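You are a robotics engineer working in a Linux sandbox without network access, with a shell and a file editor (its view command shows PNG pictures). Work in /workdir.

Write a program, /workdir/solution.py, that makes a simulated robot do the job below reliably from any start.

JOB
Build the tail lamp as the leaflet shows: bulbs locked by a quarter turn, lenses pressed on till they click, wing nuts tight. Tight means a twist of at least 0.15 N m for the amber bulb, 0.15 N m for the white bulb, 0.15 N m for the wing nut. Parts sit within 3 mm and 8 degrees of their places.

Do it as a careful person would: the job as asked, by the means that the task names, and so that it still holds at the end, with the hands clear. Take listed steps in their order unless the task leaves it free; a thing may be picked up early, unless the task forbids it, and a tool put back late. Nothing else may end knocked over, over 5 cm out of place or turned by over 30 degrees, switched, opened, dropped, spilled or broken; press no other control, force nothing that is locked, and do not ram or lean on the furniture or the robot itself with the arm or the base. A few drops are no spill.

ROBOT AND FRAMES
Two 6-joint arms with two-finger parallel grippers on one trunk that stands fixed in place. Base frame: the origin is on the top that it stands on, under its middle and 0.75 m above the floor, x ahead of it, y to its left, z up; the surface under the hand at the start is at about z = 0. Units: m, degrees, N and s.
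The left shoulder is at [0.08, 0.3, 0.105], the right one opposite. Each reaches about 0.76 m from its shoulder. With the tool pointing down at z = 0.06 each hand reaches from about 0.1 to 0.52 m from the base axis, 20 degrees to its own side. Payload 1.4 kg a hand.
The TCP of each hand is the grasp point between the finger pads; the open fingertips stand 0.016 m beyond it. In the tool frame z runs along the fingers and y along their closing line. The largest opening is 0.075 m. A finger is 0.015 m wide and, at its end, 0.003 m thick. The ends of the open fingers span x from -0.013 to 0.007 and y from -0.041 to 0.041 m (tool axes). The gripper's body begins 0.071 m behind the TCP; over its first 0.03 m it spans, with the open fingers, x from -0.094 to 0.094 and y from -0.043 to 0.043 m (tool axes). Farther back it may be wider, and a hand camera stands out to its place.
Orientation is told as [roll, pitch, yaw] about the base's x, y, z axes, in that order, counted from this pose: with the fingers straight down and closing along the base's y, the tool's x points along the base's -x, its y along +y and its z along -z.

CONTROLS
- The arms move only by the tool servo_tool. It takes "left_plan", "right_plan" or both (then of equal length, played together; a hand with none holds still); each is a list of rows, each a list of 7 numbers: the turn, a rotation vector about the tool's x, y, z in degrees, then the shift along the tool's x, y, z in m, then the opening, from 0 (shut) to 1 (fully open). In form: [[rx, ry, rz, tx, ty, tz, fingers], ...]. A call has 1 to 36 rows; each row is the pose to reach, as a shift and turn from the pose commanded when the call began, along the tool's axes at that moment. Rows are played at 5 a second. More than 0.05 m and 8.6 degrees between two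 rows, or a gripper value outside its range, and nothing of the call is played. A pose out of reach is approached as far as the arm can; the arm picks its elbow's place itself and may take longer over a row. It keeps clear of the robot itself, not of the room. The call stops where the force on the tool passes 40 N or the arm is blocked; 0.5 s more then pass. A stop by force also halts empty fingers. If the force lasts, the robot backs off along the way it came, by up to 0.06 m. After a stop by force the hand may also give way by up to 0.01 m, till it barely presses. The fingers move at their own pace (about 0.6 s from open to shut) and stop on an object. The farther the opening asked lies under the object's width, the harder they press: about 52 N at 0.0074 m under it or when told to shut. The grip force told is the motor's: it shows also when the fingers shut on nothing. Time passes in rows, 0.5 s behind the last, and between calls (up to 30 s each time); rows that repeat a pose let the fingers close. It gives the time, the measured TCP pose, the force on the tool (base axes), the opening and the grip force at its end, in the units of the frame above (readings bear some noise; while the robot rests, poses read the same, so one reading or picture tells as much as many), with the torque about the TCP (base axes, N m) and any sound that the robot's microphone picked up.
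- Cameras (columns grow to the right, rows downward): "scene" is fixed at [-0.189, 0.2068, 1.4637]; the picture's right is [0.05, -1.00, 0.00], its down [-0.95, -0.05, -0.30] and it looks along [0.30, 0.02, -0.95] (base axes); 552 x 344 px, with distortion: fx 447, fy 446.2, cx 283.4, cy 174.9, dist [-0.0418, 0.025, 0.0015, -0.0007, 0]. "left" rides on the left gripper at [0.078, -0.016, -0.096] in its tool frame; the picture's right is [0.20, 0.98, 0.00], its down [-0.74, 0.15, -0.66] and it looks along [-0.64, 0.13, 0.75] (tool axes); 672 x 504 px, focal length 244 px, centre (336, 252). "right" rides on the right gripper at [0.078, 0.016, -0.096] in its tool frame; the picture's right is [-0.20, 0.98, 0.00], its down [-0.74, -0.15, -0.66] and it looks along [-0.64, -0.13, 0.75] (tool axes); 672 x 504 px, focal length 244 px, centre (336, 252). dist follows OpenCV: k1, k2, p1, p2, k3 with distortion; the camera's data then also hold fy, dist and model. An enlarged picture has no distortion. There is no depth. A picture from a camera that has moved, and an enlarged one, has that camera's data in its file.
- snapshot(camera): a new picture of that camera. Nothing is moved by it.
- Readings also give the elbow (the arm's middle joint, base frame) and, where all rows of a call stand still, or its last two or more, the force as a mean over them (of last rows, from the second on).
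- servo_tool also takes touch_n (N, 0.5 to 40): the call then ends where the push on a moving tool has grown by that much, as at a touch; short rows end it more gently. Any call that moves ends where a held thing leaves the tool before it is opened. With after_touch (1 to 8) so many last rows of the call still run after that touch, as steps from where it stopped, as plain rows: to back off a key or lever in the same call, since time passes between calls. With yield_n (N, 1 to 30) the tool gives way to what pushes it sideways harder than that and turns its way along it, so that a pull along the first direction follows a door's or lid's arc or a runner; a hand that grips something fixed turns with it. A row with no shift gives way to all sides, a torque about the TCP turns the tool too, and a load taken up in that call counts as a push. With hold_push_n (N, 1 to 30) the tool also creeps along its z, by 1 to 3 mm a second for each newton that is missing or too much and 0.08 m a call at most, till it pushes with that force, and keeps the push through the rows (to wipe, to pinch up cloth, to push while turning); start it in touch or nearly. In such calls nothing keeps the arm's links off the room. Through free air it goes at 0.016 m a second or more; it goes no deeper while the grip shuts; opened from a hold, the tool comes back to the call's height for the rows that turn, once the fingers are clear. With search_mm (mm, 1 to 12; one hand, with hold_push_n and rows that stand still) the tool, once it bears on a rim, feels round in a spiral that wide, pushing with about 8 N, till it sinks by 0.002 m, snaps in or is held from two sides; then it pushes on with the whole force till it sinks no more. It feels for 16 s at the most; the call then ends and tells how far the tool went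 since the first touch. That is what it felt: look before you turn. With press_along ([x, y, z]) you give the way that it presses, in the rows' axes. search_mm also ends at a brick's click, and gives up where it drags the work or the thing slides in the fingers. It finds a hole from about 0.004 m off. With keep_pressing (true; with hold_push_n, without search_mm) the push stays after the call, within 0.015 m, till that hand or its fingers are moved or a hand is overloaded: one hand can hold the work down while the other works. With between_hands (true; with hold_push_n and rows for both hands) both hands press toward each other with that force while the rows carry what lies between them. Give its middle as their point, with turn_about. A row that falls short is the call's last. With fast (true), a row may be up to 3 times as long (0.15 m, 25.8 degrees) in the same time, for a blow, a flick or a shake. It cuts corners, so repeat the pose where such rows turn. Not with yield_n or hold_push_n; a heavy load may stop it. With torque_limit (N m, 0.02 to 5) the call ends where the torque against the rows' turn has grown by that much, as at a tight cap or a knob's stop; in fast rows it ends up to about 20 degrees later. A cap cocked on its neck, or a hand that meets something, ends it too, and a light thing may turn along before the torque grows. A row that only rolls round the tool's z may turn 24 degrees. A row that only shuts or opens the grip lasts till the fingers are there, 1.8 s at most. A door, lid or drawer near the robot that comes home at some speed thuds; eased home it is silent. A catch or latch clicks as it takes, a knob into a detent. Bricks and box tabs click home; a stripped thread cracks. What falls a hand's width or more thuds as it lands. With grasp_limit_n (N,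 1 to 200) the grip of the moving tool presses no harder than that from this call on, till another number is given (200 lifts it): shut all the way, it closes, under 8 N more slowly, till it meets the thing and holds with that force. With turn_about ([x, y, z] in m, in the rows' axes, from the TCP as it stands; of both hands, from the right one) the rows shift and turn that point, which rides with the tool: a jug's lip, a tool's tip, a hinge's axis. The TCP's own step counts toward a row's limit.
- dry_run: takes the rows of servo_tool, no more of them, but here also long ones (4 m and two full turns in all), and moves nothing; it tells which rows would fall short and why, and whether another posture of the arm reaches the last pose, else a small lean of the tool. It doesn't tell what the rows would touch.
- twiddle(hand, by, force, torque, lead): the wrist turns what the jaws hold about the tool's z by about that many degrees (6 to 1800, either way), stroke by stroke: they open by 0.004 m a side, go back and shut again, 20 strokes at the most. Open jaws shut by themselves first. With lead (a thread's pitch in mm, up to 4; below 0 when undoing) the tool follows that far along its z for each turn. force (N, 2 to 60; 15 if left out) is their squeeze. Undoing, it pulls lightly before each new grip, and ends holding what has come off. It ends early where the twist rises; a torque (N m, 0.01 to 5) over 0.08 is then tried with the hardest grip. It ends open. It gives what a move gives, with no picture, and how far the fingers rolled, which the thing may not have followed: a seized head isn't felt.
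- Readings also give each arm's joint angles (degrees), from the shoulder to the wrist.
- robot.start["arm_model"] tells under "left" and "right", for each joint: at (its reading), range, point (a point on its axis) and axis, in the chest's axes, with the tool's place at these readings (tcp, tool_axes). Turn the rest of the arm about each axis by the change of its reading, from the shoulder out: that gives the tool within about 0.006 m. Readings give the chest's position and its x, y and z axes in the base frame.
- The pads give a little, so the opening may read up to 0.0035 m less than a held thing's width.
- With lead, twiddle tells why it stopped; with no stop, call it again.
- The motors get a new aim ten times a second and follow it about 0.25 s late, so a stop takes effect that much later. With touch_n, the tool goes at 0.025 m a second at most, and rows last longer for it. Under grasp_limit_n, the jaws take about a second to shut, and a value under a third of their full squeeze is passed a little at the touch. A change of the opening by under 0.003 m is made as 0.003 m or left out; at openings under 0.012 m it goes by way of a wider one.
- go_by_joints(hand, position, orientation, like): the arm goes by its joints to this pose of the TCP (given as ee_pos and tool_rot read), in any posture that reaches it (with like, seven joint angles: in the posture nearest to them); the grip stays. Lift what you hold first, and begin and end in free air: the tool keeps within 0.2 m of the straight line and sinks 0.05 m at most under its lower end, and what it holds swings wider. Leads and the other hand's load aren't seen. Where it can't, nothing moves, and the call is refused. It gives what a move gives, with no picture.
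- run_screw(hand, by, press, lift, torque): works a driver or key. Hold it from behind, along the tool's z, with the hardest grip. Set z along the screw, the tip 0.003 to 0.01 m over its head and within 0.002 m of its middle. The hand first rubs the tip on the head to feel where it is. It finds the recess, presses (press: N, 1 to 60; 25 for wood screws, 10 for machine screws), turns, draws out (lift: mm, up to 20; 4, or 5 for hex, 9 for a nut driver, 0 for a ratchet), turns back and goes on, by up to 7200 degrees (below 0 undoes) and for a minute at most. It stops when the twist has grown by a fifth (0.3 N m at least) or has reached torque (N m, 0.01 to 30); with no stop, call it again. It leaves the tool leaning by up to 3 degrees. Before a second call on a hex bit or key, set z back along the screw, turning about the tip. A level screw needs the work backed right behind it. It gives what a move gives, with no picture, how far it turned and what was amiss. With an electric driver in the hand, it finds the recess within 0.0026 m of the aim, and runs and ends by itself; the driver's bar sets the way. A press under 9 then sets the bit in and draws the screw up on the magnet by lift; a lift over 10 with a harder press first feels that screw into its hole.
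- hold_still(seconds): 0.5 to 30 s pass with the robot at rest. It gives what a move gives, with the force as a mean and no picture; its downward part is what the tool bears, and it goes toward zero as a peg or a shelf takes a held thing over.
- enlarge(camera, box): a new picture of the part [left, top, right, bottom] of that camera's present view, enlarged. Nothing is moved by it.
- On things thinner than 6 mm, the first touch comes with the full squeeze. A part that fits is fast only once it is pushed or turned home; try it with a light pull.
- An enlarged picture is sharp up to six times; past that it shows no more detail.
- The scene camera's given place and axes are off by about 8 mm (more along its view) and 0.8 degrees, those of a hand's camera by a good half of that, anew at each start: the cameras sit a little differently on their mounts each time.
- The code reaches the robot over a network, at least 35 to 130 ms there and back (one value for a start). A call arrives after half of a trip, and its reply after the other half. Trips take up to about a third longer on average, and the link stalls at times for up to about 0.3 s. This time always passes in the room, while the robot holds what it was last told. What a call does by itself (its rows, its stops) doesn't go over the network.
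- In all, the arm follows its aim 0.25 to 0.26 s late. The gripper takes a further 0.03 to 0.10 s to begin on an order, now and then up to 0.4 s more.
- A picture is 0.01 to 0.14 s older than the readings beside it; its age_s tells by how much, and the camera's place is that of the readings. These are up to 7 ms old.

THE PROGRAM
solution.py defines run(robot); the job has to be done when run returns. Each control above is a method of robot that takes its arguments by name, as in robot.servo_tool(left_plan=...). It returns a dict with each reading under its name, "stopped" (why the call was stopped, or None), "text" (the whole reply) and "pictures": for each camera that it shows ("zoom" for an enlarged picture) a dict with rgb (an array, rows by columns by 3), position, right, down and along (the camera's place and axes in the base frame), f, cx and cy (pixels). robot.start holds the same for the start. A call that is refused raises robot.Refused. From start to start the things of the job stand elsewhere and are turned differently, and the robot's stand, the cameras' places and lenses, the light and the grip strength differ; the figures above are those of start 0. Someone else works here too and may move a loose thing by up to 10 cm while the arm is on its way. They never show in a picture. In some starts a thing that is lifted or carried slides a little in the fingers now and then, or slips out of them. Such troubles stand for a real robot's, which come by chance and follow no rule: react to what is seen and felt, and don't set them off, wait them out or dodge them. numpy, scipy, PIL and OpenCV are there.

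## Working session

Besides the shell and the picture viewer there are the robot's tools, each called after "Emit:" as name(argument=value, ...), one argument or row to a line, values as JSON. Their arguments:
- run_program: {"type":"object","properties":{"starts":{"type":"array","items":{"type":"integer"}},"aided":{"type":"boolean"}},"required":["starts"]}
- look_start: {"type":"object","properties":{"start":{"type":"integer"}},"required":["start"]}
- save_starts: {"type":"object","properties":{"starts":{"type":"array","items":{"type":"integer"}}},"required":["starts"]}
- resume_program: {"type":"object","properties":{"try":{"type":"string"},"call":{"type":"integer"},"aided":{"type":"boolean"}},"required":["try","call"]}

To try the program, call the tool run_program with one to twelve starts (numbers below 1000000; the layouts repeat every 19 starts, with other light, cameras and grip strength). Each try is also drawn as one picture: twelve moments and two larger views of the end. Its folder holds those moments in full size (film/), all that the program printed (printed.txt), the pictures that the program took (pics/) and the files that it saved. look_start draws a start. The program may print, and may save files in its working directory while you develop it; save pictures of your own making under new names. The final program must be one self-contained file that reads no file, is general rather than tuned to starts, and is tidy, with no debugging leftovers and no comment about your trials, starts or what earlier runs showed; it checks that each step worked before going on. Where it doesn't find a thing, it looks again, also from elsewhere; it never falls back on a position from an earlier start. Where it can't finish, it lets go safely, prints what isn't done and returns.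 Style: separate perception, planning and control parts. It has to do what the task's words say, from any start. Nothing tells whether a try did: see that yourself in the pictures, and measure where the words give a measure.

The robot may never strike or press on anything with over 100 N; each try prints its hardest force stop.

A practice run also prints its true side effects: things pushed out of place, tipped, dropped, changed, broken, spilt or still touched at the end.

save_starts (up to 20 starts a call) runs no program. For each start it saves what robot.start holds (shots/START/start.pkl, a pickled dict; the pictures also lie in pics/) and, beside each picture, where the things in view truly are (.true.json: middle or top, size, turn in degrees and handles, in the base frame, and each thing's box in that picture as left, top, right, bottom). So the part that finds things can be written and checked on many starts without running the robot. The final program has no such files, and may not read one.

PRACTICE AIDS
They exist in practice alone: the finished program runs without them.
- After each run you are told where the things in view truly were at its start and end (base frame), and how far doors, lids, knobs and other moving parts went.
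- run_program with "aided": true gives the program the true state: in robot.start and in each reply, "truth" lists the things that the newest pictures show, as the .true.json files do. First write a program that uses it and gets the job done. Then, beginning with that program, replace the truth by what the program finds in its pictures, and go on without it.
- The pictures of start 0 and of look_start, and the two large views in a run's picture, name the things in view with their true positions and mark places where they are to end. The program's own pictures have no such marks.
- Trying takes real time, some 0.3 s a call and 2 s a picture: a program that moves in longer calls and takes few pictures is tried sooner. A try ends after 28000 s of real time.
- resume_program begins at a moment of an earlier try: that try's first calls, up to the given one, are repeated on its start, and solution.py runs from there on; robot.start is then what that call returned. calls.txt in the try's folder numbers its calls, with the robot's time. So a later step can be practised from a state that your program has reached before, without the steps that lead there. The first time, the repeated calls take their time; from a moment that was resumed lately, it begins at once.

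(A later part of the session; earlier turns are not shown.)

```bash
cd /workdir && cat src/a_geometry.py src/b_kinematics.py src/d_models.py
```

```text
"""Builds the tail lamp of the leaflet with two soft arms and their hand cameras.

The file has five parts: geometry and models, perception, planning, control and the job's steps.
Lengths are in metres and angles in radians; a pose is a 4 x 4 matrix.
"""
import copy
import heapq
import itertools
from dataclasses import dataclass, field

import cv2
import numpy as np
from scipy.ndimage import distance_transform_edt
from scipy.spatial import ConvexHull
from scipy.spatial.transform import Rotation

# ======================================================================================
# Geometry
# ======================================================================================

MM = 1e-3
DEG = np.pi / 180
EX, EY, EZ = np.eye(3)
TOOL_DOWN = np.diag([-1.0, 1.0, -1.0])
SIDES = ("left", "right")


class Trouble(Exception):
    """A step did not work out."""


def pose(position=(0, 0, 0), axes=None):
    T = np.eye(4)
    T[:3, 3] = position
    if axes is not None:
        T[:3, :3] = axes
    return T


def rot(vector):
    return cv2.Rodrigues(np.asarray(vector, float))[0]


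def rotvec(axes):
    return Rotation.from_matrix(axes[..., :3, :3]).as_rotvec()


def flat(x, y, yaw=0.0, z=0.0):
    return pose((x, y, z), rot(EZ * yaw))


def yaw_of(T):
    return np.arctan2(T[1, 0], T[0, 0])


def inv(T):
    return pose(-T[:3, :3].T @ T[:3, 3], T[:3, :3].T)


def apply(T, points):
    return np.asarray(points) @ T[:3, :3].T + T[:3, 3]


def shifted(T, shift):
    return pose(T[:3, 3] + shift, T[:3, :3])


def nudged(T, step):
    """T turned about its own origin by step[:3] and shifted by step[3:], both in the outer axes."""
    return pose(T[:3, 3] + step[3:], rot(step[:3]) @ T[:3, :3])


def difference(goal, T):
    """The step that nudges T to goal."""
    return np.r_[rotvec(goal[:3, :3] @ T[:3, :3].T), goal[:3, 3] - T[:3, 3]]


def lever(arm):
    """Turns a step about one point into the same step about a point that lies so far from it."""
    A = np.eye(6)
    A[3:, :3] = np.cross(np.eye(3), arm).T
    return A


def norm(vector):
    return np.linalg.norm(vector, axis=-1)


def unit(vector):
    return vector / norm(vector)[..., None]


def wrap(angle, period=2 * np.pi):
    return (angle + period / 2) % period - period / 2


def tilt_of(T):
    return np.arccos(np.clip(T[2, 2], -1, 1))


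def square(centre, half):
    return np.asarray(centre)[:2] + half * np.array([(-1, -1), (1, -1), (1, 1), (-1, 1)])


def axis_turns(axis, angles):
    """Rotation matrices about the x, y or z axis (0, 1, 2) for an array of angles."""
    i, j = (axis + 1) % 3, (axis + 2) % 3
    R = np.zeros(np.shape(angles) + (3, 3))
    R[..., axis, axis] = 1
    R[..., i, i] = R[..., j, j] = np.cos(angles)
    R[..., j, i] = np.sin(angles)
    R[..., i, j] = -R[..., j, i]
    return R


# ======================================================================================
# The arms' kinematics
# ======================================================================================

SHOULDER = np.array([0.02, 0.0, 0.105])
UPPER_ARM = np.array([0.0, 0.0, 0.264])
FOREARM = np.array([0.245, 0.0, 0.06])
WRIST = np.array([0.0, 0.0, -0.074])
TOOL = np.array([0.044, 0.0, 0.1662])
JOINT_LOW = np.array([-148, -88, 2, -88, -88, -118]) * DEG
JOINT_HIGH = np.array([148, 118, 175, 88, 88, 118]) * DEG
JOINT_SIGN = {"left": np.array([-1, 1, 1, 1, 1, -1]), "right": np.array([1, 1, 1, 1, -1, 1])}
JOINT_ZERO = np.array([0, 0, 0, 0, 90, 0])
MOUNT = {
    "left": pose((0.0781, -0.0164, -0.096), rot(EZ * -11.7 * DEG) @ rot(EY * -41.05 * DEG) @ rot(EZ * 90 * DEG)),
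    "right": pose((0.0781, 0.016, -0.0955), rot(EZ * 11.7 * DEG) @ rot(EY * -41.05 * DEG) @ rot(EZ * 90 * DEG)),
}


def chain(q):
    """Tool poses, joint points and joint axes for joint angles q (..., 6), in the frame of the arm's foot."""
    q = np.asarray(q, float)
    swing = axis_turns(2, q[..., 0])
    upper = swing @ axis_turns(1, q[..., 1])
    fore = upper @ axis_turns(1, q[..., 2] - np.pi / 2)
    hand = fore @ axis_turns(1, q[..., 3] - np.pi / 2)
    tool = hand @ axis_turns(0, q[..., 4]) @ TOOL_DOWN @ axis_turns(2, q[..., 5])
    shoulder = swing @ SHOULDER
    elbow = shoulder + upper @ UPPER_ARM
    bend = elbow + fore @ FOREARM
    wrist = bend + hand @ WRIST
    T = np.zeros(q.shape[:-1] + (4, 4))
    T[..., :3, :3], T[..., :3, 3], T[..., 3, 3] = tool, wrist + tool @ TOOL, 1
    across = swing[..., 1]
    points = np.stack([0 * shoulder, shoulder, elbow, bend, wrist, wrist], -2)
    axes = np.stack([swing[..., 2], across, across, across, hand[..., 0], tool[..., 2]], -2)
    return T, points, axes


def solve_chain(T):
    """Joint angles (..., 6) for tool poses in the frame of the arm's foot; NaN where too far."""
    wrist = T[..., :3, 3] - T[..., :3, :3] @ TOOL
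    swing = np.arctan2(wrist[..., 1], wrist[..., 0])
    M = axis_turns(2, -swing) @ T[..., :3, :3] @ TOOL_DOWN
    pitch = np.arctan2(M[..., 0, 2], M[..., 2, 2])
    lean = -np.arcsin(np.clip(M[..., 1, 2], -1, 1))
    roll = -np.arctan2(M[..., 1, 0], M[..., 1, 1])
    r = norm(wrist[..., :2]) - SHOULDER[0] - WRIST[2] * np.sin(pitch)
    z = wrist[..., 2] - SHOULDER[2] - WRIST[2] * np.cos(pitch)
    a, b = UPPER_ARM[2], norm(FOREARM)
    cosine = (r * r + z * z - a * a - b * b) / (2 * a * b)
    fold = np.arccos(np.where(np.abs(cosine) < 1, cosine, np.nan))
    shoulder = np.arctan2(r, z) - np.arctan2(b * np.sin(fold), a + b * np.cos(fold))
    elbow = fold + np.arctan2(FOREARM[2], FOREARM[0])
    return np.stack([swing, shoulder, elbow, pitch + np.pi - shoulder - elbow, lean, roll], -1)


def joint_room(q):
    """How far joint angles are from the nearest end of a range; negative beyond it or out of reach."""
    return np.nan_to_num(np.minimum(q - JOINT_LOW, JOINT_HIGH - q).min(-1), nan=-1.0)


def jacobian(q, point=None):
    """Turn and shift (6 x 6) of a point riding with the tool per radian of each joint, in the foot's frame."""
    T, points, axes = chain(q)
    at = T[:3, 3] if point is None else apply(T, point)
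    return np.vstack([axes.T, np.cross(axes, at - points).T])


# ======================================================================================
# Models of the gripper, the station and the parts
# ======================================================================================

FULL_OPENING = 0.075
FINGERTIP = 0.016
# Cuts through a finger, in mm: height over its tip, least and greatest x, inner and outer face from the pad.
FINGER_CUTS = MM * np.array([(0, -3.8, 3.7, 0.6, 2.0), (2, -6.5, 6.3, 0, 2.9), (20, -20, 6.5, 0, 6),
                             (44, -39, 7, 1, 13.5), (58, -65, 7, 1.5, 22), (71, -88, 8, 2, 30)])


def finger_solids(side):
    def cut(height, back, front, inner, outer):
        return [(x, side * y, FINGERTIP - height) for x in (back, front) for y in (inner, outer)]
    cuts = [cut(*row) for row in FINGER_CUTS]
    return [Solid(sum(cuts[:3], []), "finger")] + [Solid(a + b, "finger", False) for a, b in zip(cuts[2:], cuts[3:])]


FINGERS = {side: finger_solids(side) for side in (-1, 1)}
PALM = [Solid(slab(0.045, 0.056, -0.1, -0.064, -0.04), "finger", False)]


def gripper_scene(width):
    """The gripper's solids in the tool frame."""
    return [(pose(EY * side * width / 2), solids) for side, solids in FINGERS.items()] + [(np.eye(4), PALM)]


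def gripper_balls(width):
    """Balls that fill the gripper, in the tool frame; those far from the fingertips have room to spare."""
    rows = []
    for height in MM * np.array([1.5, 7, 14, 22, 31, 41, 52, 63]):
        back, front, _, outer = (np.interp(height, FINGER_CUTS[:, 0], FINGER_CUTS[:, k]) for k in range(1, 5))
        radius = outer / 2
        rows += [beads((back + radius, side * (width / 2 + radius), FINGERTIP - height),
                       (front - radius, side * (width / 2 + radius), FINGERTIP - height),
                       radius + height / 30, max(5 * MM, 1.6 * radius)) for side in (-1, 1)]
    rows += [beads((-0.078, y, -0.074), (-0.006, y, -0.074), 0.02, 0.025) for y in (-0.04, -0.014, 0.014, 0.04)]
    rows += [beads((-0.044, 0, -0.105), (-0.044, 0, -0.135), 0.038, 0.03),
             beads((0.0, 0, -0.12), (0.06, 0, -0.108), 0.018, 0.02),
             beads((0.086, -0.016, -0.105), (0.086, 0.016, -0.105), 0.024, 0.04)]
    return np.vstack(rows)


def guarded_balls(side, width):
    """The hand with the room round it that the robot keeps clear of the arm's own foot and upper arm."""
    outward = -1 if side == "left" else 1
    body = MM * np.array([(85, 18 * outward, -112, 39), (42, 10 * outward, -114, 33), (-45, 0, -172, 54), (-34, 0, -78, 68)])
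    finger = MM * np.array([(0, 1, 3, 34), (-34, 5, -33, 38), (-77, 10, -64, 44), (-4, 15, -60, 39)]) + (0, width / 2, 0, 0)
    return np.vstack([body, finger, finger * (1, -1, 1, 1)])


# The world is the housing's frame: origin on the table under its middle, y toward the amber end, z up.
BOARD_TOP, FLOOR, WALL_TOP, SOCKET_TOP, STUD_TOP = 0.018, 0.032, 0.042, 0.046, 0.045
SOCKETS, STUDS = (0.062, 0.0, -0.062), (0.126, -0.126)
WALL_CUT = [(0.0035, FLOOR - MM), (0.0035, 0.04), (0.002, 0.0419), (0, 0.0419), (0, FLOOR - MM)]
CABLE_WAY = MM * np.array([(33, -70, 24), (48, -69, 19), (60, -80, 6), (70, -105, 3), (70, -135, 4)])
CABLE = [Solid(slab(0.008, 0.012, 0, 0.011, 0.07, -0.147), "white", False),
         *(Solid(rod(a, b, 0.0024), "dark", False) for a, b in zip(CABLE_WAY, CABLE_WAY[1:]))]
HOUSING = [
    *CABLE,
    Solid(bevelled(0.0477, 0.1498, 0, BOARD_TOP), "wood"),
    Solid(bevelled(0.0197, 0.1418, BOARD_TOP, FLOOR), "dark"),
    Solid(bevelled(0.0327, 0.0947, BOARD_TOP, FLOOR), "dark"),
    *(Solid([(side * (0.032 - inset), y, z) for inset, z in WALL_CUT for y in (-0.094, 0.094)], "dark")
      for side in (-1, 1)),
    *(Solid([(x, side * (0.094 - inset), z) for inset, z in WALL_CUT for x in (-0.032, 0.032)], "dark")
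      for side in (-1, 1)),
    *(Solid(lathe([(0.01, FLOOR), (0.01, SOCKET_TOP)], y=y), "brass") for y in SOCKETS),
    *(Rim(0.01, SOCKET_TOP, (0.7, 0), y) for y in SOCKETS), *(Rim(0.0079, 0.045, (-0.7, 0.7), y) for y in SOCKETS),
    *(Solid(lathe([(0.0029, FLOOR), (0.0029, 0.0437), (0.002, STUD_TOP)], y=y, sides=12), "brass") for y in STUDS),
]
HOUSING_BLOCKS = [
    block(0.048, 0.15, -0.02, BOARD_TOP), block(0.02, 0.142, 0, FLOOR), block(0.033, 0.095, 0, FLOOR),
    *(block(0.0015, 0.094, 0, WALL_TOP, x=x) for x in (-0.0305, 0.0305)),
    *(block(0.032, 0.0015, 0, WALL_TOP, y=y) for y in (-0.0925, 0.0925)),
    *(post(0.01, 0, SOCKET_TOP, y=y) for y in SOCKETS), *(post(0.003, 0, STUD_TOP, y=y) for y in STUDS),
    block(0.008, 0.012, 0, 0.011, 0.07, -0.147), *(beam(a, b, 0.003) for a, b in zip(CABLE_WAY, CABLE_WAY[1:])),
]
ROBOT_BLOCKS = [post(0.06, -0.02, 0.09), post(0.05, 0, 0.7, x=-0.01)]
FOOT_BLOCKS = [block(0.04, 0.102, -0.02, 0.012), post(0.04, 0, 0.07), post(0.062, 0.055, 0.15)]


def arm_blocks(arm):
    T, points, _ = chain(arm.joints)
    points, tool = apply(arm.foot, points), arm.foot @ T
    return [beam(a, b, 0.05) for a, b in zip(points[1:4], points[2:5])] + [
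        Block(tool @ pose((-0.005, 0, -0.09)), (0.11, 0.07, 0.11), 0.03)]


def tool_axes(yaw, lean=0.0):
    """Fingers down, turned by yaw, then leant about the closing line; a positive lean lowers the camera."""
    return rot(EZ * yaw) @ TOOL_DOWN @ rot(EY * -lean)


@dataclass
class Grasp:
    """The tool's pose in a part's frame, the width that it holds and the opening on the way there."""
    tool: np.ndarray
    width: float
    opening: float
    fitting: bool = True
    cost: float = 0.0


def pinch(at, depth, yaw, lean, width, opening, bank=0, rest=np.eye(4), **more):
    """A grasp whose pads meet at a point, with the fingertips so far beyond it.

    Angles are in degrees and count from the upright as the part lies in the given rest.
    """
    axes = rest[:3, :3].T @ tool_axes(yaw * DEG, lean * DEG) @ rot(EX * bank * DEG)
    return Grasp(pose(at - axes @ (-depth / 6, 0, FINGERTIP - depth), axes), width, opening, **more)


@dataclass(eq=False)
class Kind:
    """A kind of thing. Its frame has the origin in the middle of its underside as it is fitted, z up.

    It is looked for in its rests, and may be put down in its stops. Only parts have grasps.
    A part that is screwed in also has grasps to turn it with, in the order of their lean.
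    """
    name: str
    solids: list
    blocks: list
    folds: int
    balls: np.ndarray = None
    grasps: list = ()
    squeeze: float = 0.0
    rests: list = (np.eye(4),)
    stops: list = (np.eye(4),)
    standing_solids: list = None
    front: list = None
    turning_grasps: list = ()

    def __post_init__(self):
        points = np.vstack([solid.points for solid in self.solids])
        self.middle = (points.min(0) + points.max(0)) / 2
        self.reach = norm(points - self.middle).max()

    def looks(self, T):
        return self.standing_solids if self.standing_solids and tilt_of(T) < 45 * DEG else self.solids

    def period(self, T):
        """After what turn about the upright it looks the same again."""
        return 2 * np.pi if tilt_of(T) > 30 * DEG else 2 * np.pi / self.folds if self.folds else 0.0

    def twins(self, T):
        """The poses in which the part looks the same as in T; no folds means that it is round."""
        if not self.folds and tilt_of(T) > 30 * DEG:
            across = unit(np.cross(EZ, T[:3, 2]))
            return np.array([pose(T[:3, 3], np.c_[np.cross(y, T[:3, 2]), y, T[:3, 2]]) for y in (across, -across)])
        count = self.folds or 24
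        return np.array([T @ flat(0, 0, 2 * np.pi * k / count) for k in range(count)])

    @staticmethod
    def settled(T):
        """How a part comes to rest that is let go on the table: from a small tilt it rights itself."""
        return flat(*T[:2, 3], yaw_of(T)) if tilt_of(T) < 30 * DEG else T


def seal_kind():
    bars = [(0.0022, 0.087, x, 0) for x in (-0.026, 0.026)] + [(0.025, 0.0022, 0, y) for y in (-0.088, 0.088)]
    bars += [(0.027, 0.0073, 0, y) for y in (-0.031, 0.031)]
    rim = [(-0.026, -0.088, 0.0015), (0.026, -0.088, 0.0015), (0.026, 0.088, 0.0015), (-0.026, 0.088, 0.0015)]
    return Kind("seal", [Solid(slab(a, b, 0, 0.003, x, y), "rubber") for a, b, x, y in bars],
                [block(a, b, 0, 0.003, x, y) for a, b, x, y in bars], 2,
                np.vstack([beads(a, b, 0.002, 0.015) for a, b in zip(rim, rim[1:] + rim[:1])]),
                [pinch((0, y, 0.0015), 0.004, 0, lean, 0.014, 0.026)
                 for y in (-0.031, 0.031) for lean in (0, 10, 20, 30)], 30, [pose(EZ * 0.012), np.eye(4)])


def reflector_kind():
    ring = lathe([(0.016, 0.007)], sides=10)
    looks = [Solid(lathe([(0.023, 0), (0.023, 0.014)]), "steel", False), Rim(0.023, 0.014), Rim(0.0218, 0.014),
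             Rim(0.0104, 0.003, (-0.69, 0.72)), Rim(0.023, 0, (1, 0))]
    return Kind("reflector", looks, [post(0.023, 0, 0.014)], 0, np.c_[ring, np.full(10, 0.007)],
                [pinch((0, 0, 0.0105), 0.0042 - abs(lean) / 3e4, 0, lean, 0.046, 0.062, fitting=abs(lean) < 20)
                 for lean in (0, 15, -15, 30, -30, 42)], 30)


def bulb_kind(colour):
    neck = MM * np.array([(7.3, 16), (8.3, 19.1)])
    globe = MM * np.array([(8.3, 19.1), (11.7, 25), (12.95, 31), (12.4, 37), (9.3, 42.5), (5.3, 45), (1, 46)])
    cap = MM * np.array([(6.6, 0.4), (7.4, 1.2), (7.4, 16)])
    glass = [Solid(lathe(neck), colour), Solid(lathe(globe), colour), Rim(0.0074, 0.016, (1, 0))]
    lying, centre = pose((-0.0227, 0, 0.0073), rot(EY * 80 * DEG)), EZ * 0.033
    grasps = [pinch(centre, 0.008, 0, lean, 0.026, 0.042, cost=float(-70 < lean < -15))
              for lean in (0, 15, -15, 30, -30, 38, -38, 44, -44, 52, -52, 60, -60, 80, -80, 100, -100, 115, -115)]
    cramped = dict(rest=lying, fitting=False, cost=1.5)
    for lean in (0, 20, -20):
        grasps += [pinch(centre, 0.005, yaw, lean, 0.026, 0.035, bank, **cramped)
                   for yaw in (0, 30, 150, 180, 210, 330) for bank in (0, 18, -18)]
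        grasps += [pinch(EZ * 0.023, 0.005, yaw, lean, 0.046, 0.056, **cramped) for yaw in (90, 270)]
        grasps += [pinch(EZ * 0.007, 0.005, 180, lean, 0.015, 0.024, **cramped)]
    return Kind(colour + " bulb", glass + [Solid(lathe(cap), "steel", False)],
                [post(0.0075, 0, 0.02), post(0.013, 0.023, 0.044)], 0,
                np.array([(*centre, 0.013), (0, 0, 0.018, 0.0075), (0, 0, 0.007, 0.007)]), grasps, 25,
                [lying, pose(EZ * 0.004)], [lying], glass + [Solid(lathe(cap), "steel")],
                turning_grasps=[pinch(centre, 0.008, 0, lean, 0.026, 0.04) for lean in range(-12, 25, 4)])


def lens_kind(colour):
    cap = np.vstack([slab(half, half, 0.046, top, corner=0.003)
                     for half, top in MM * np.array([(27.75, 48), (27.15, 49.9), (25.7, 50.7)])])
    walls = Solid(slab(0.02775, 0.02775, 0, 0.046, corner=0.003), "frosted" if colour == "white" else colour)
    corners = np.array(list(itertools.product((-0.021, 0, 0.021), (-0.021, 0, 0.021), (0.008, 0.026, 0.044))))
    return Kind(colour + " lens", [walls, Solid(cap, colour)], [block(0.028, 0.028, 0, 0.052, corner=0.003)], 4,
                np.c_[corners, np.full(27, 0.008)],
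                [pinch((0, 0, 0.038), 0.012, 0, lean, 0.056, FULL_OPENING, fitting=abs(lean) < 20)
                 for lean in (0, 15, -15, 30, -30, 45, -45, 55)], 45)


def guard_kind():
    bends = [(0.1035, 0.002), (0.098, 0.0076), (0.098, 0.055), (0.0922, 0.061)]
    line = bends + [(-y, z) for y, z in bends[::-1]]
    wires = [((x, *a), (x, *b)) for x in (-0.014, 0.014) for a, b in zip(line, line[1:])]
    wires += [((-0.014, y, 0.061), (0.014, y, 0.061)) for y in (-0.031, 0.031)]
    soles = [beads((-0.015, y, 0.0025), (0.015, y, 0.0025), 0.0025, 0.01) for y in (-0.136, -0.118, 0.118, 0.136)]
    grasps = [pinch((0, 0, 0.061), 0.0045, 0, lean, 0.066, FULL_OPENING) for lean in (0, 12)]
    grasps += [pinch((0, y, 0.061), 0.009, 90, lean, 0.032, 0.056, fitting=False, cost=abs(y) * 20)
               for y in (0, -0.045, 0.045, -0.075, 0.075) for lean in (0, 20, 40)]
    return Kind("guard", [Solid(slab(0.018, 0.02, 0, 0.003, y=y, corner=0.002), "yellow") for y in (-0.118, 0.118)]
                + [Solid(rod(a, b, 0.002), "yellow") for a, b in wires],
                [block(0.018, 0.02, 0, 0.003, y=y) for y in (-0.118, 0.118)]
                + [block(0.0175, 0.1015, 0, 0.057, corner=0.003), block(0.0175, 0.097, 0, 0.064)],
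                2, np.vstack(soles + [beads(a, b, 0.002, 0.016) for a, b in wires]), grasps, 45)


def nut_kind():
    wing = MM * np.array([(6, 1.7), (11, 4), (15.9, 10.9), (15.8, 15.7), (13, 17.6), (9.2, 16.6), (5, 9.8)])

    def wings(corners, faces):
        return [Solid([(side * x, y, z) for x, z in corners for y in faces], "steel") for side in (-1, 1)]

    lying = wings(wing, (0.0013, 0.0015)) + [Solid(lathe([(0.0065, 0), (0.0065, 0.0102)]), "steel")]
    standing = wings(wing[3:], (-0.0015, 0.0015)) + [Solid(lathe([(0.0065, 0.0099), (0.0065, 0.0102)]), "steel")]
    grasps = [pinch((0, 0, 0.007), 0.004, 0, lean, 0.013, 0.026) for lean in (0, 15, -15, 28, -28)]
    # On its side a nut may have one wing tip on the table, so there the fingertips go almost as low.
    depths = {0: 2.5, 20: 2.5, -20: 2.5, 54: 4.0, -54: 3.2, 60: 4.2, -60: 3.5, 75: 4.8, -75: 4.5, 90: 5.5, -90: 5.5,
              110: 4.1, -110: 4.6}
    grasps += [pinch((0, 0, 0.013), depth * MM, 90, lean, 0.032, 0.046, fitting=False) for lean, depth in depths.items()]
    rests = [pose((0, 0.009, 0.0065), rot(EX * 90 * DEG)), np.eye(4)]
    return Kind("wing nut", lying, [post(0.0065, 0, 0.01), block(0.016, 0.0015, 0.004, 0.0176)], 2,
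                np.array([(0, 0, 0.0055, 0.0055), (0.012, 0, 0.013, 0.004), (-0.012, 0, 0.013, 0.004)]), grasps, 25,
                rests, rests + [pose(EZ * 0.0025, rot(EX * 22 * DEG))], standing,
                turning_grasps=[pinch(EZ * 0.008, 0.003 - abs(lean) / 5e4, 0, lean, 0.013, 0.02) for lean in range(-8, 37, 4)])


def leaflet_kind():
    """A board that leans back on a stand; the origin is the middle of its lower edge."""
    lean = rot(EY * 27 * DEG)
    tent = [(x, y, z) for x, z in ((0, 0), (0, 0.004), (0.133, 0.265), (0.193, 0)) for y in (-0.21, 0.21)]
    blocks = [Block(pose(lean @ (0.028, 0, 0.149), lean), (0.03, 0.213, 0.151)), block(0.04, 0.213, 0, 0.2, 0.153)]
    front = [Solid([(x, y + side, z) for x, z in ((0, 0), (0, 0.004), (0.05, 0.102), (0.05, 0)) for side in (-0.07, 0.07)],
                   "paper") for y in (-0.14, 0, 0.14)]
    return Kind("leaflet", front + [Solid(tent, "paper", False)], blocks, 1, front=[Solid(tent[:6], "paper")])


def seal_rest_kind():
    pieces = [(0.031, 0.07, 0, 0.004, 0, 0)] + [(0.031, 0.004, 0, 0.012, 0, y) for y in (-0.0575, 0.0575)]
    return Kind("seal rest", [Solid(slab(*piece), "wood") for piece in pieces], [block(*piece) for piece in pieces], 2)


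LAMP = Kind("housing", HOUSING, HOUSING_BLOCKS, 2)
HOLDER = Kind("bulb holder", [Solid(bevelled(0.0783, 0.0185, 0, 0.0155), "wood")], [block(0.0785, 0.0185, 0, 0.0157)], 2)
LEAFLET, SEAL_REST = leaflet_kind(), seal_rest_kind()
SEAL, REFLECTOR, GUARD, NUT = seal_kind(), reflector_kind(), guard_kind(), nut_kind()
AMBER_BULB, WHITE_BULB = bulb_kind("amber"), bulb_kind("white")
AMBER_LENS, RED_LENS, WHITE_LENS = LENSES = lens_kind("amber"), lens_kind("red"), lens_kind("white")


@dataclass
class Seat:
    """Where a part belongs. The heights are those of its underside on the way in."""
    kind: Kind
    y: float
    approach: float  # clear over what is already there
    mouth: float  # where it can first catch on something
    rest: float  # set in
    home: float  # pressed or screwed down
    heading: float  # how exactly it has to be turned on the way in
    release: float  # the opening that lets go of it there

    def goals(self):
        """The poses in which the part can be let go there; a nut may face any way."""
        yaws = np.arange(0, np.pi - DEG, 15 * DEG) if self.kind is NUT else [0.0]
        return [flat(0, self.y, yaw, self.rest + 2 * MM) for yaw in yaws]

    def holds(self, T, height):
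        """Whether a part in this pose sits here, no more than so high over its home."""
        middle = apply(T, self.kind.middle) - self.kind.middle - (0, self.y, self.home)
        return norm(middle[:2]) < 3 * MM and middle[2] < height and tilt_of(T) < min(8 * DEG, 0.004 / self.kind.reach)


SEATS = [
    Seat(SEAL, 0.0, 0.056, 0.041, 0.0345, FLOOR, 0.4 * DEG, 0.022),
    *(Seat(REFLECTOR, y, 0.062, SOCKET_TOP, FLOOR, FLOOR, 5 * DEG, 0.052) for y in SOCKETS),
    *(Seat(kind, y, 0.062, SOCKET_TOP, 0.0355, 0.0345, 5 * DEG, 0.04)
      for kind, y in zip((AMBER_BULB, WHITE_BULB, WHITE_BULB), SOCKETS)),
    *(Seat(kind, y, 0.092, 0.046, 0.038, 0.035, 0.7 * DEG, 0.066) for kind, y in zip(LENSES, SOCKETS)),
    Seat(GUARD, 0.0, 0.08, STUD_TOP, FLOOR, FLOOR, 0.2 * DEG, FULL_OPENING),
    *(Seat(NUT, y, 0.068, STUD_TOP, 0.041, 0.035, 3 * DEG, 0.021) for y in STUDS),
]


@dataclass(eq=False)
class Thing:
    """Something on the bench. A part is fitted once it is left in its seat, and fast once it is locked there."""
    kind: Kind
    pose: np.ndarray
    fitted: bool = False
    fast: bool = False

    @property
    def middle(self):
        return apply(self.pose, self.kind.middle)

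    def gap_to(self, blocks, shift=(0, 0, 0)):
        centres = apply(self.pose, self.kind.balls[:, :3]) + shift
        return min((piece.distance(centres) - self.kind.balls[:, 3]).min() for piece in blocks)


@dataclass
class Load:
    """A part in the fingers, with its pose in the tool's frame as it was gripped and as it was last seen."""
    part: Thing
    grasp: Grasp
    gripped: np.ndarray
    pose: np.ndarray
    width: float


class Bench:
    """What is known to stand on the table, and what else has to be kept clear of."""

    def __init__(self):
        self.housing = Thing(LAMP, np.eye(4))
        self.things = [self.housing]
        self.top, self.clutter = None, []

    def changed(self, without, *added):
        bench = copy.copy(self)
        bench.things = [thing for thing in self.things if thing is not without] + list(added)
        return bench

    def loose(self, kind=None):
        return [thing for thing in self.things if thing.kind.grasps and not thing.fitted and kind in (None, thing.kind)]

    def part_in(self, seat):
        return next((thing for thing in self.things if thing.fitted and thing.kind is seat.kind
                     and abs(thing.pose[1, 3] - seat.y) < 0.01), None)

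    def scene(self, *without):
        return [(thing.pose, thing.kind.looks(thing.pose)) for thing in self.things if thing not in without]

    def blocks(self, *without):
        return self.clutter + [piece.placed(thing.pose) for thing in self.things if thing not in without
                               for piece in thing.kind.blocks]
```

```bash
cd /workdir && cat src/k_paths.py src/l_routes.py
```

```text
# ======================================================================================
# Planning: keeping clear
# ======================================================================================

def perch(swing, radius, height, lean=0.0, roll=0.0):
    """Joint angles for the wrist standing over a place in the arm's own plane."""
    q = solve_chain(pose((radius, 0, height), tool_axes(0, lean)))
    q[0], q[5] = swing, roll
    return q


class Space:
    """The room that one arm has, with its present opening and load, among a list of blocks."""

    TRAVEL_GAP, OWN_GAP = 0.014, 0.01

    def __init__(self, arm, blocks, width, load=None):
        self.arm, self.foot, self.blocks = arm, arm.foot, blocks
        self.balls = gripper_balls(width) if load is None else np.vstack([gripper_balls(width), load])
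        self.guarded = guarded_balls(arm.side, width)
        self.offset = arm.calibration.of(arm.side, Calibration.OFFSET)
        self.centres = np.array([piece.pose[:3, 3] for piece in blocks])
        self.extents = np.array([np.abs(piece.pose[:3, :3]) @ piece.half for piece in blocks])

    def room(self, q):
        """How far the joints are from their ends and the elbow from being straight."""
        return np.minimum(joint_room(q - self.offset), np.nan_to_num(q[..., 2] - 22 * DEG, nan=-1))

    @staticmethod
    def ride(balls, q):
        """The centres of balls that ride with the tool, their distances from the upper arm's axis, and the joints."""
        T, points, axes = chain(q)
        centres = balls[:, :3] @ T[:, :3, :3].transpose(0, 2, 1) + T[:, None, :3, 3]
        upper, spokes = (points[:, 2] - points[:, 1])[:, None], centres - points[:, 1:2]
        along = np.clip((spokes * upper).sum(-1) / UPPER_ARM[2] ** 2, 0, 1)
        return centres, norm(spokes - along[..., None] * upper), points, axes

    def leeway(self, q):
        """How far the hand is from where the robot would stop it short of the arm's own foot, shoulder or upper arm."""
        centres, from_upper, points, _ = self.ride(self.guarded, q - self.offset)
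        distances = [block(0.016, 0.086, -0.05, 0.046).distance(centres), from_upper - 0.019,
                     norm(centres - points[:, 1:2] * (0.55, 0.55, 1)) - 0.032]
        return (np.min(distances, 0) - self.guarded[:, 3]).min(1)

    def gaps(self, q, enough=0.04):
        """The least distance to anything for each row of joint angles, up to what is enough."""
        hand, from_upper, points, axes = self.ride(self.balls, q)
        shares = np.array([0, 0.25, 0.5, 0.75, 1.0])[:, None]
        links = np.concatenate([points[:, 2:3] + shares * (points[:, 3:4] - points[:, 2:3]), points[:, 4:5],
                                points[:, 4:5] + 0.045 * axes[:, 4:5]], 1)
        centres = apply(self.foot, np.concatenate([hand, links], 1))
        radii = np.r_[self.balls[:, 3], [0.045] * 7]
        gap = np.min([(centres[..., 2] - radii).min(1), (from_upper - self.balls[:, 3]).min(1) - 0.042,
                      self.leeway(q) - self.OWN_GAP, np.full(len(q), enough)], 0)
        low, high = (centres - radii[:, None]).min(1), (centres + radii[:, None]).max(1)
        for piece, centre, extent in zip(self.blocks, self.centres, self.extents):
            near = np.flatnonzero(np.maximum(low - centre - extent, centre - extent - high).max(1) < gap)
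            if len(near):
                gap[near] = np.minimum(gap[near], (piece.distance(centres[near]) - radii).min(1))
        return gap

    def passable(self, a, b, ends, margin):
        """Whether the straight joint move is free; near an end of the journey less room is asked."""
        count = int(np.abs((b - a) * (0.55, 0.5, 0.4, 0.3, 0.22, 0.15)).sum() / 0.012) + 2
        q = np.linspace(a, b, count)
        asked = np.full(count, margin)
        for end, gap in ends:
            asked = np.minimum(asked, gap - 1.5 * MM + 2 * margin * np.abs(q - end).max(1))
        return (self.gaps(q, margin + MM) >= asked).all()

    def perches(self, start, goal, random):
        """Joint angles over both ends of a journey and scattered along it."""
        nodes = [solve_chain(shifted(chain(q)[0], rot(EZ * q[0]) @ (aside, 0, 1) * rise))
                 for q in (start, goal) for rise in (0.02, 0.05, 0.08) for aside in (0, 0.7, -0.7)]
        for _ in range(90):
            between = start + (goal - start) * np.clip(random.uniform(-0.3, 1.3), 0, 1)
            lean = max(0, random.uniform(-0.6, 0.9))
            nodes.append(perch(between[0] + random.normal(0, 0.15), random.uniform(0.15, 0.4) + 0.1 * lean,
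                               random.uniform(0.13, 0.18) + 0.14 * lean, lean, between[5] * random.choice([1, 1, 0])))
        nodes = np.array(nodes)
        return nodes[self.room(nodes) > 2 * DEG]

    def shortest(self, nodes, ends, margin):
        """The nodes to pass from the first to the second, by a lazy search; None if there is no way."""
        cost = norm((nodes[:, None] - nodes) * (1, 1, 1, 0.6, 0.5, 0.4)) + 0.1
        queue, came_from, checks = [(0.0, 0.0, 0, 0)], {}, 0
        while queue and checks < 500:
            _, spent, node, before = heapq.heappop(queue)
            if node in came_from:
                continue
            checks += 1
            if node and not self.passable(nodes[before], nodes[node], ends, margin):
                continue
            came_from[node] = before
            if node == 1:
                way = [1]
                while came_from[way[-1]]:
                    way.append(came_from[way[-1]])
                return list(nodes[way[::-1]])
            for other in range(1, len(nodes)):
                if other not in came_from:
                    total = spent + cost[node, other]
                    heapq.heappush(queue, (total + 1.5 * cost[other, 1], total, other, node))
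        return None

    def path(self, start, goal):
        """Joint angles to pass on a free way; a narrow one is taken only where no wide one is found."""
        ends, random = list(zip((start, goal), self.gaps(np.array([start, goal])))), np.random.default_rng(1)
        for margin in self.TRAVEL_GAP * np.array([1, 1, 0.6, 0.3]):
            if self.passable(start, goal, ends, margin):
                return [goal]
            nodes = self.perches(start, goal, random)
            way = self.shortest(np.vstack([start, goal, nodes[self.gaps(nodes) > margin]]), ends, margin)
            if way:
                return way
        raise Trouble("no free way was found")


# ======================================================================================
# Planning: grasps, and stops on the way where one grasp will not do
# ======================================================================================

@dataclass
class Hop:
    """One carry: an arm takes a part with a grasp and brings it to a pose, which may be its seat."""
    part: Thing
    arm: object
    grasp: Grasp
    source: np.ndarray
    target: np.ndarray
    final: bool
    cost: float

    @property
    def start(self):
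        return self.source @ self.grasp.tool


@dataclass
class Shove:
    """The shut fingers push a part along the table, from where no hand can take it."""
    part: Thing
    arm: object
    start: np.ndarray
    way: np.ndarray
    cost: float


class Planner:
    HOVER, LIFT = 0.035, 0.017
    STEP, TILT = 7.5 * DEG, 9 * DEG
    HOP_COST = 6.0

    def __init__(self, bench, calibration, arms):
        self.bench, self.calibration, self.arms = bench, calibration, arms

    def supposing(self, without, *added):
        return Planner(self.bench.changed(without, *added), self.calibration, self.arms)

    def other(self, arm):
        return self.arms[SIDES[1 - SIDES.index(arm.side)]]

    def blocks(self, *without):
        return self.bench.blocks(*without) + self.calibration.fixed_blocks()

    def space(self, arm, *without, alone=False):
        """The room of an arm as it is now; alone leaves out the other arm."""
        load = arm.load
        balls = load and np.c_[apply(load.pose, load.part.kind.balls[:, :3]), load.part.kind.balls[:, 3]]
        blocks = self.blocks(load and load.part, *without) + ([] if alone else arm_blocks(self.other(arm)))
        return Space(arm, blocks, max(arm.width, arm.opening), balls)

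    @staticmethod
    def posture_costs(space, tools, rise=HOVER, least=0.5 * MM):
        """What speaks against standing at each tool pose and coming down to it; infinite where it cannot be."""
        raised = tools + pose(EZ * rise) - np.eye(4)
        low, high = space.arm.joints_for(tools), space.arm.joints_for(raised)
        room = np.minimum(space.room(low), space.room(high))
        costs = np.full(len(tools), np.inf)
        able = np.flatnonzero((room > 2.5 * DEG) & (tools[:, 2, 2] < -0.5))
        gap = np.full(len(tools), -1.0)
        if len(able):
            gap[able] = space.gaps(low[able], 0.006)
            able = able[gap[able] > least]
        if len(able):
            able = able[space.gaps((low[able] + high[able]) / 2, 0.006) > least]
            costs[able] = (2.5 * (1 + tools[able, 2, 2]) + np.exp(-room[able] / (6 * DEG))
                           + np.exp(-gap[able] / 0.002) + 0.1 * low[able, 5] ** 2)
        return costs

    def grasp_table(self, part, placings, seat=None):
        """For each placing of a part, each arm and each grasp: the cost, and the twin pose that has it."""
        kind, blocks, arms = part.kind, self.blocks(part), list(self.arms.values())
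        twins = [kind.twins(T) for T in placings]
        everyone = np.vstack(twins)
        costs = np.full((len(everyone), len(arms), len(kind.grasps)), np.inf)
        for (side, arm), (index, grasp) in itertools.product(enumerate(arms), enumerate(kind.grasps)):
            if seat is None or grasp.fitting:
                opening, rise = (seat.release, seat.approach - seat.rest) if seat else (grasp.opening, self.HOVER)
                space = Space(arm, blocks, opening)
                costs[:, side, index] = self.posture_costs(space, everyone @ grasp.tool, rise) + grasp.cost / 2
        split = np.split(costs, np.cumsum([len(some) for some in twins])[:-1])
        return np.array([some.min(0) for some in split]), np.array([t[some.argmin(0)] for t, some in zip(twins, split)])

    def can_take(self, part):
        return np.isfinite(self.grasp_table(part, [part.pose])[0]).any()

    def free_spots(self, part, count):
        """Places on the table, between the arms and well clear of all else."""
        base = self.calibration.base
        spots = apply(base, [(x, y, 0.01) for x in np.arange(0.12, 0.46, 0.02) for y in np.arange(-0.5, 0.51, 0.02)])
        clear = np.min([piece.distance(spots) for piece in self.blocks(part)], 0) - min(part.kind.reach, 0.05)
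        ranges = np.array([norm(spots - self.calibration.foot(side)[:3, 3]) for side in SIDES])
        merit = (np.minimum(clear, 0.05) - 0.15 * np.abs(ranges - 0.33).max(0) - 0.05 * norm(spots)
                 - 10 * (clear < 0.018))
        chosen = []
        while len(chosen) < count and merit.max() > -5:
            chosen.append(spots[merit.argmax()])
            merit[norm(spots - chosen[-1]) < 0.065] = -10
        return chosen

    def stops(self, part):
        """Ever longer lists of poses in which the part can be put down on the way."""
        kind, blocks = part.kind, self.blocks(part) + [block(0.065, 0.165, 0, 0.1)]
        for count in (5, 14, 40):
            found = [flat(*spot[:2], yaw) @ rest for spot in self.free_spots(part, count) for rest in kind.stops
                     for yaw in np.arange(0, max(kind.period(rest) - DEG, DEG), 30 * DEG)]
            found = [T for T in found if Thing(kind, T).gap_to(blocks) > 0.012]
            if found:
                yield found

    def route(self, part, seat=None, failed=()):
        """The first hop of the cheapest way of a part to a seat, or else to any free place; None if there is none."""
        kind, arms = part.kind, list(self.arms.values())

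        def cheapest(costs, targets, final):
            placing, side, index = np.unravel_index(costs.argmin(), costs.shape)
            return Hop(part, arms[side], kind.grasps[index], sources[side, index], targets[placing, side, index],
                       final, costs.min())

        (take,), (sources,) = self.grasp_table(part, [part.pose])
        if not np.isfinite(take).any():
            return None
        for hop in failed:
            if isinstance(hop, Hop) and hop.part.kind is kind:
                take[arms.index(hop.arm)] += [2.5 if grasp is hop.grasp else 1.0 for grasp in kind.grasps]
        if seat:
            fit, goals = self.grasp_table(part, seat.goals(), seat)
            if np.isfinite(take + fit).any():
                return cheapest(take + fit, goals, True)
        for stops in self.stops(part):
            put, poses = self.grasp_table(part, stops)
            get = self.grasp_table(part, [kind.settled(T) for T in stops])[0] if len(kind.stops) > 1 else put
            onward = (get + fit.min(0)).min((1, 2)) if seat else np.zeros(len(stops))
            onward = np.minimum(onward, self.HOP_COST + (get + (put + onward[:, None, None]).min(0)).min((1, 2)))
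            total = take + put + onward[:, None, None] + self.HOP_COST
            if np.isfinite(total).any():
                return cheapest(total, poses, False)
        return None

    def shove(self, part):
        """The best push that brings a part into the open; None if there is none."""
        kind, blocks, options = part.kind, self.blocks(part), []
        tilts = [np.eye(3)] + [rot(rot(EZ * k * 60 * DEG) @ EX * tilt * DEG) for k in range(6) for tilt in (15, 30)]
        axes = [tilt @ tool_axes(yaw) for tilt in tilts for yaw in np.arange(12) * 30 * DEG]
        spots = apply(part.pose, kind.balls[:, :3]) - part.middle
        for heading in np.arange(24) * 15 * DEG:
            along = rot(EZ * heading) @ EX
            if min(part.gap_to(blocks, along * run) for run in (0.01, 0.03, 0.05, 0.07)) < min(part.gap_to(blocks) - MM, 0.004):
                continue
            tip = part.middle * (1, 1, 0) - along * ((kind.balls[:, 3] - spots @ along).max() + 0.012) + EZ * 0.004
            starts = np.array([pose(tip - R[:, 2] * FINGERTIP, R) for R in axes])
            moved = Thing(kind, shifted(part.pose, along * 0.05))
            outcome = 4 * (not self.supposing(part, moved).can_take(moved)) - 50 * min(moved.gap_to(blocks), 0.04)
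            for arm in self.arms.values():
                costs = self.posture_costs(Space(arm, self.blocks(), 0.0), starts) + outcome
                for run in (0.03, 0.06):
                    costs += self.posture_costs(Space(arm, blocks, 0.0), starts + pose(along * run) - np.eye(4)) / 2
                options.append(Shove(part, arm, starts[costs.argmin()], along * 0.06, costs.min()))
        return min((shove for shove in options if shove.cost < np.inf), key=lambda shove: shove.cost, default=None)

    def hindrances(self, seat, parts):
        """Loose things that lie over the housing, or that no hand could take once the seat is filled."""
        later = self.supposing(None, Thing(seat.kind, flat(0, seat.y, 0, seat.home), True))
        return [other for other in self.bench.loose() if other not in parts
                and (other.gap_to([block(0.032, 0.14, FLOOR, 0.2)]) < 0 or not later.can_take(other))]

    def moves(self, seat, done, failed):
        """What might be done next for a seat, the best first; None for what cannot be done."""
        parts, moved = self.bench.loose(seat.kind), [move.part for move in done]
        for other in self.hindrances(seat, parts):
            if other not in moved:
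                yield self.route(other, None, failed)
        yield min(filter(None, (self.route(part, seat, failed) for part in parts)), key=lambda hop: hop.cost, default=None)
        for part, other in itertools.product(parts, self.bench.loose()):
            near = min(norm(other.middle - part.middle), norm(other.middle - EY * seat.y)) < other.kind.reach + 0.11
            if near and other is not part and other not in moved and self.supposing(other).route(part, seat):
                yield self.route(other, None, failed)
        for part in parts:
            yield self.shove(part)

    def next_move(self, seat, done, failed):
        for move in filter(None, self.moves(seat, done, failed)):
            return move
        raise Trouble(f"no way was found to bring the {seat.kind.name} to its place")

    def stop_for(self, arm):
        """Where an arm can put down what it holds."""
        load = arm.load
        for stops in self.stops(load.part):
            twins = np.vstack([load.part.kind.twins(T) for T in stops])
            costs = self.posture_costs(Space(arm, self.blocks(load.part), load.grasp.opening), twins @ load.grasp.tool)
            if np.isfinite(costs).any():
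                return twins[costs.argmin()]
        raise Trouble(f"there is no room to put down the {load.part.kind.name}")

    def stance(self, tools, opening, *without):
        """The arm and the one of these tool poses that suit each other best."""
        arms = list(self.arms.values())
        costs = np.array([self.posture_costs(Space(arm, self.blocks(*without), opening), np.array(tools), self.LIFT)
                          for arm in arms])
        if not np.isfinite(costs).any():
            raise Trouble("no hand can get there")
        side, index = np.unravel_index(costs.argmin(), costs.shape)
        return arms[side], tools[index]

    def stroke(self, part, wanted):
        """The arm that turns a standing part farthest clockwise, and the tool's poses along that turn.

        The tool tilts away from the housing's middle, and may lean over from one turning grasp to the next.
        """
        grasps, blocks, count, options = part.kind.turning_grasps, self.blocks(part), round(2 * np.pi / self.STEP), []
        tilt = np.r_[-self.TILT * part.pose[1, 3] / STUDS[0], np.zeros(5)]
        tools = np.array([[nudged(part.pose @ flat(0, 0, -k * self.STEP) @ grasp.tool @ pose(EZ * 0.012), tilt)
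                           @ pose(EZ * -0.012) for k in range(count)] for grasp in grasps])
        leaning = np.abs(np.arange(len(grasps))[:, None] - np.arange(len(grasps)))
        leaning = np.where(leaning > 1, np.inf, leaning)
        for arm in self.arms.values():
            shut, opened = (np.array([self.posture_costs(Space(arm, blocks, width), row, rise) for row in tools])
                            for width, rise in ((grasps[0].width, 0.0), (grasps[0].opening, self.LIFT)))
            for first in range(0, count, count // (part.kind.folds or count)):
                spent, ways = opened[:, first], [[tool] for tool in tools[:, first]]
                for steps in range(1, round(wanted / self.STEP) + 1):
                    at, before = (first + steps) % count, (spent + leaning).argmin(1)
                    spent = (spent + leaning).min(1) + shut[:, at] / 4
                    if not np.isfinite(spent).any():
                        break
                    ways = [ways[index] + [tool] for index, tool in zip(before, tools[:, at])]
                    total = spent + opened[:, at]
                    options.append((total.min() - 3 * steps, arm, ways[total.argmin()]))
        cost, arm, way = min(options, key=lambda option: option[0], default=(np.inf, None, None))
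        if not np.isfinite(cost):
            raise Trouble(f"no hand can turn the {part.kind.name}")
        return arm, np.array(way)

    def outlooks(self, arm, point, distances=(0.08, 0.11, 0.15, 0.2), leans=(0, -0.25, 0.3, 0.6), like=None):
        """Joint angles from which the arm's camera sees a point beyond its fingertips, best first."""
        axes = [(tool_axes(yaw, lean), lean) for yaw in np.arange(24) * 15 * DEG for lean in leans]
        tools = np.array([pose(point - distance * R[:, 2], R) for distance in distances for R, _ in axes])
        costs = np.array([1.5 * max(lean, 0) + 4 * distance for distance in distances for _, lean in axes])
        space, q = self.space(arm, alone=True), arm.joints_for(tools)
        able = np.flatnonzero(space.room(q) > 4 * DEG)
        if len(able):
            able = able[space.gaps(q[able]) > Space.TRAVEL_GAP]
        roll = q[able, 5] - (0 if like is None else like[5])
        return q[able[np.argsort(costs[able] + 0.3 * np.abs(roll))]]

    def varied_outlooks(self, arm, point, count):
        """A few outlooks on a point that differ as much as can be."""
        q, chosen = self.outlooks(arm, point, (0.11, 0.14, 0.2), (0, 0.35, 0.7)), [0]
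        while len(chosen) < min(count, len(q)):
            chosen.append(norm((q[:, None] - q[chosen]) * (1, 1, 1, 1, 1, 0.5)).min(1).argmax())
        return sorted(q[chosen], key=lambda joints: joints[5]) if len(q) else []

    def parking(self, arm):
        """Joint angles with the hand drawn in and turned away from the other arm."""
        outward = 1 if arm.side == "left" else -1
        q = np.array([perch(outward * swing * DEG, radius, 0.16) for swing in (60, 80, 40, 100, 120, 20)
                      for radius in (0.17, 0.14)])
        return q[self.space(arm, alone=True).gaps(q, 0.04).argmax()]
```

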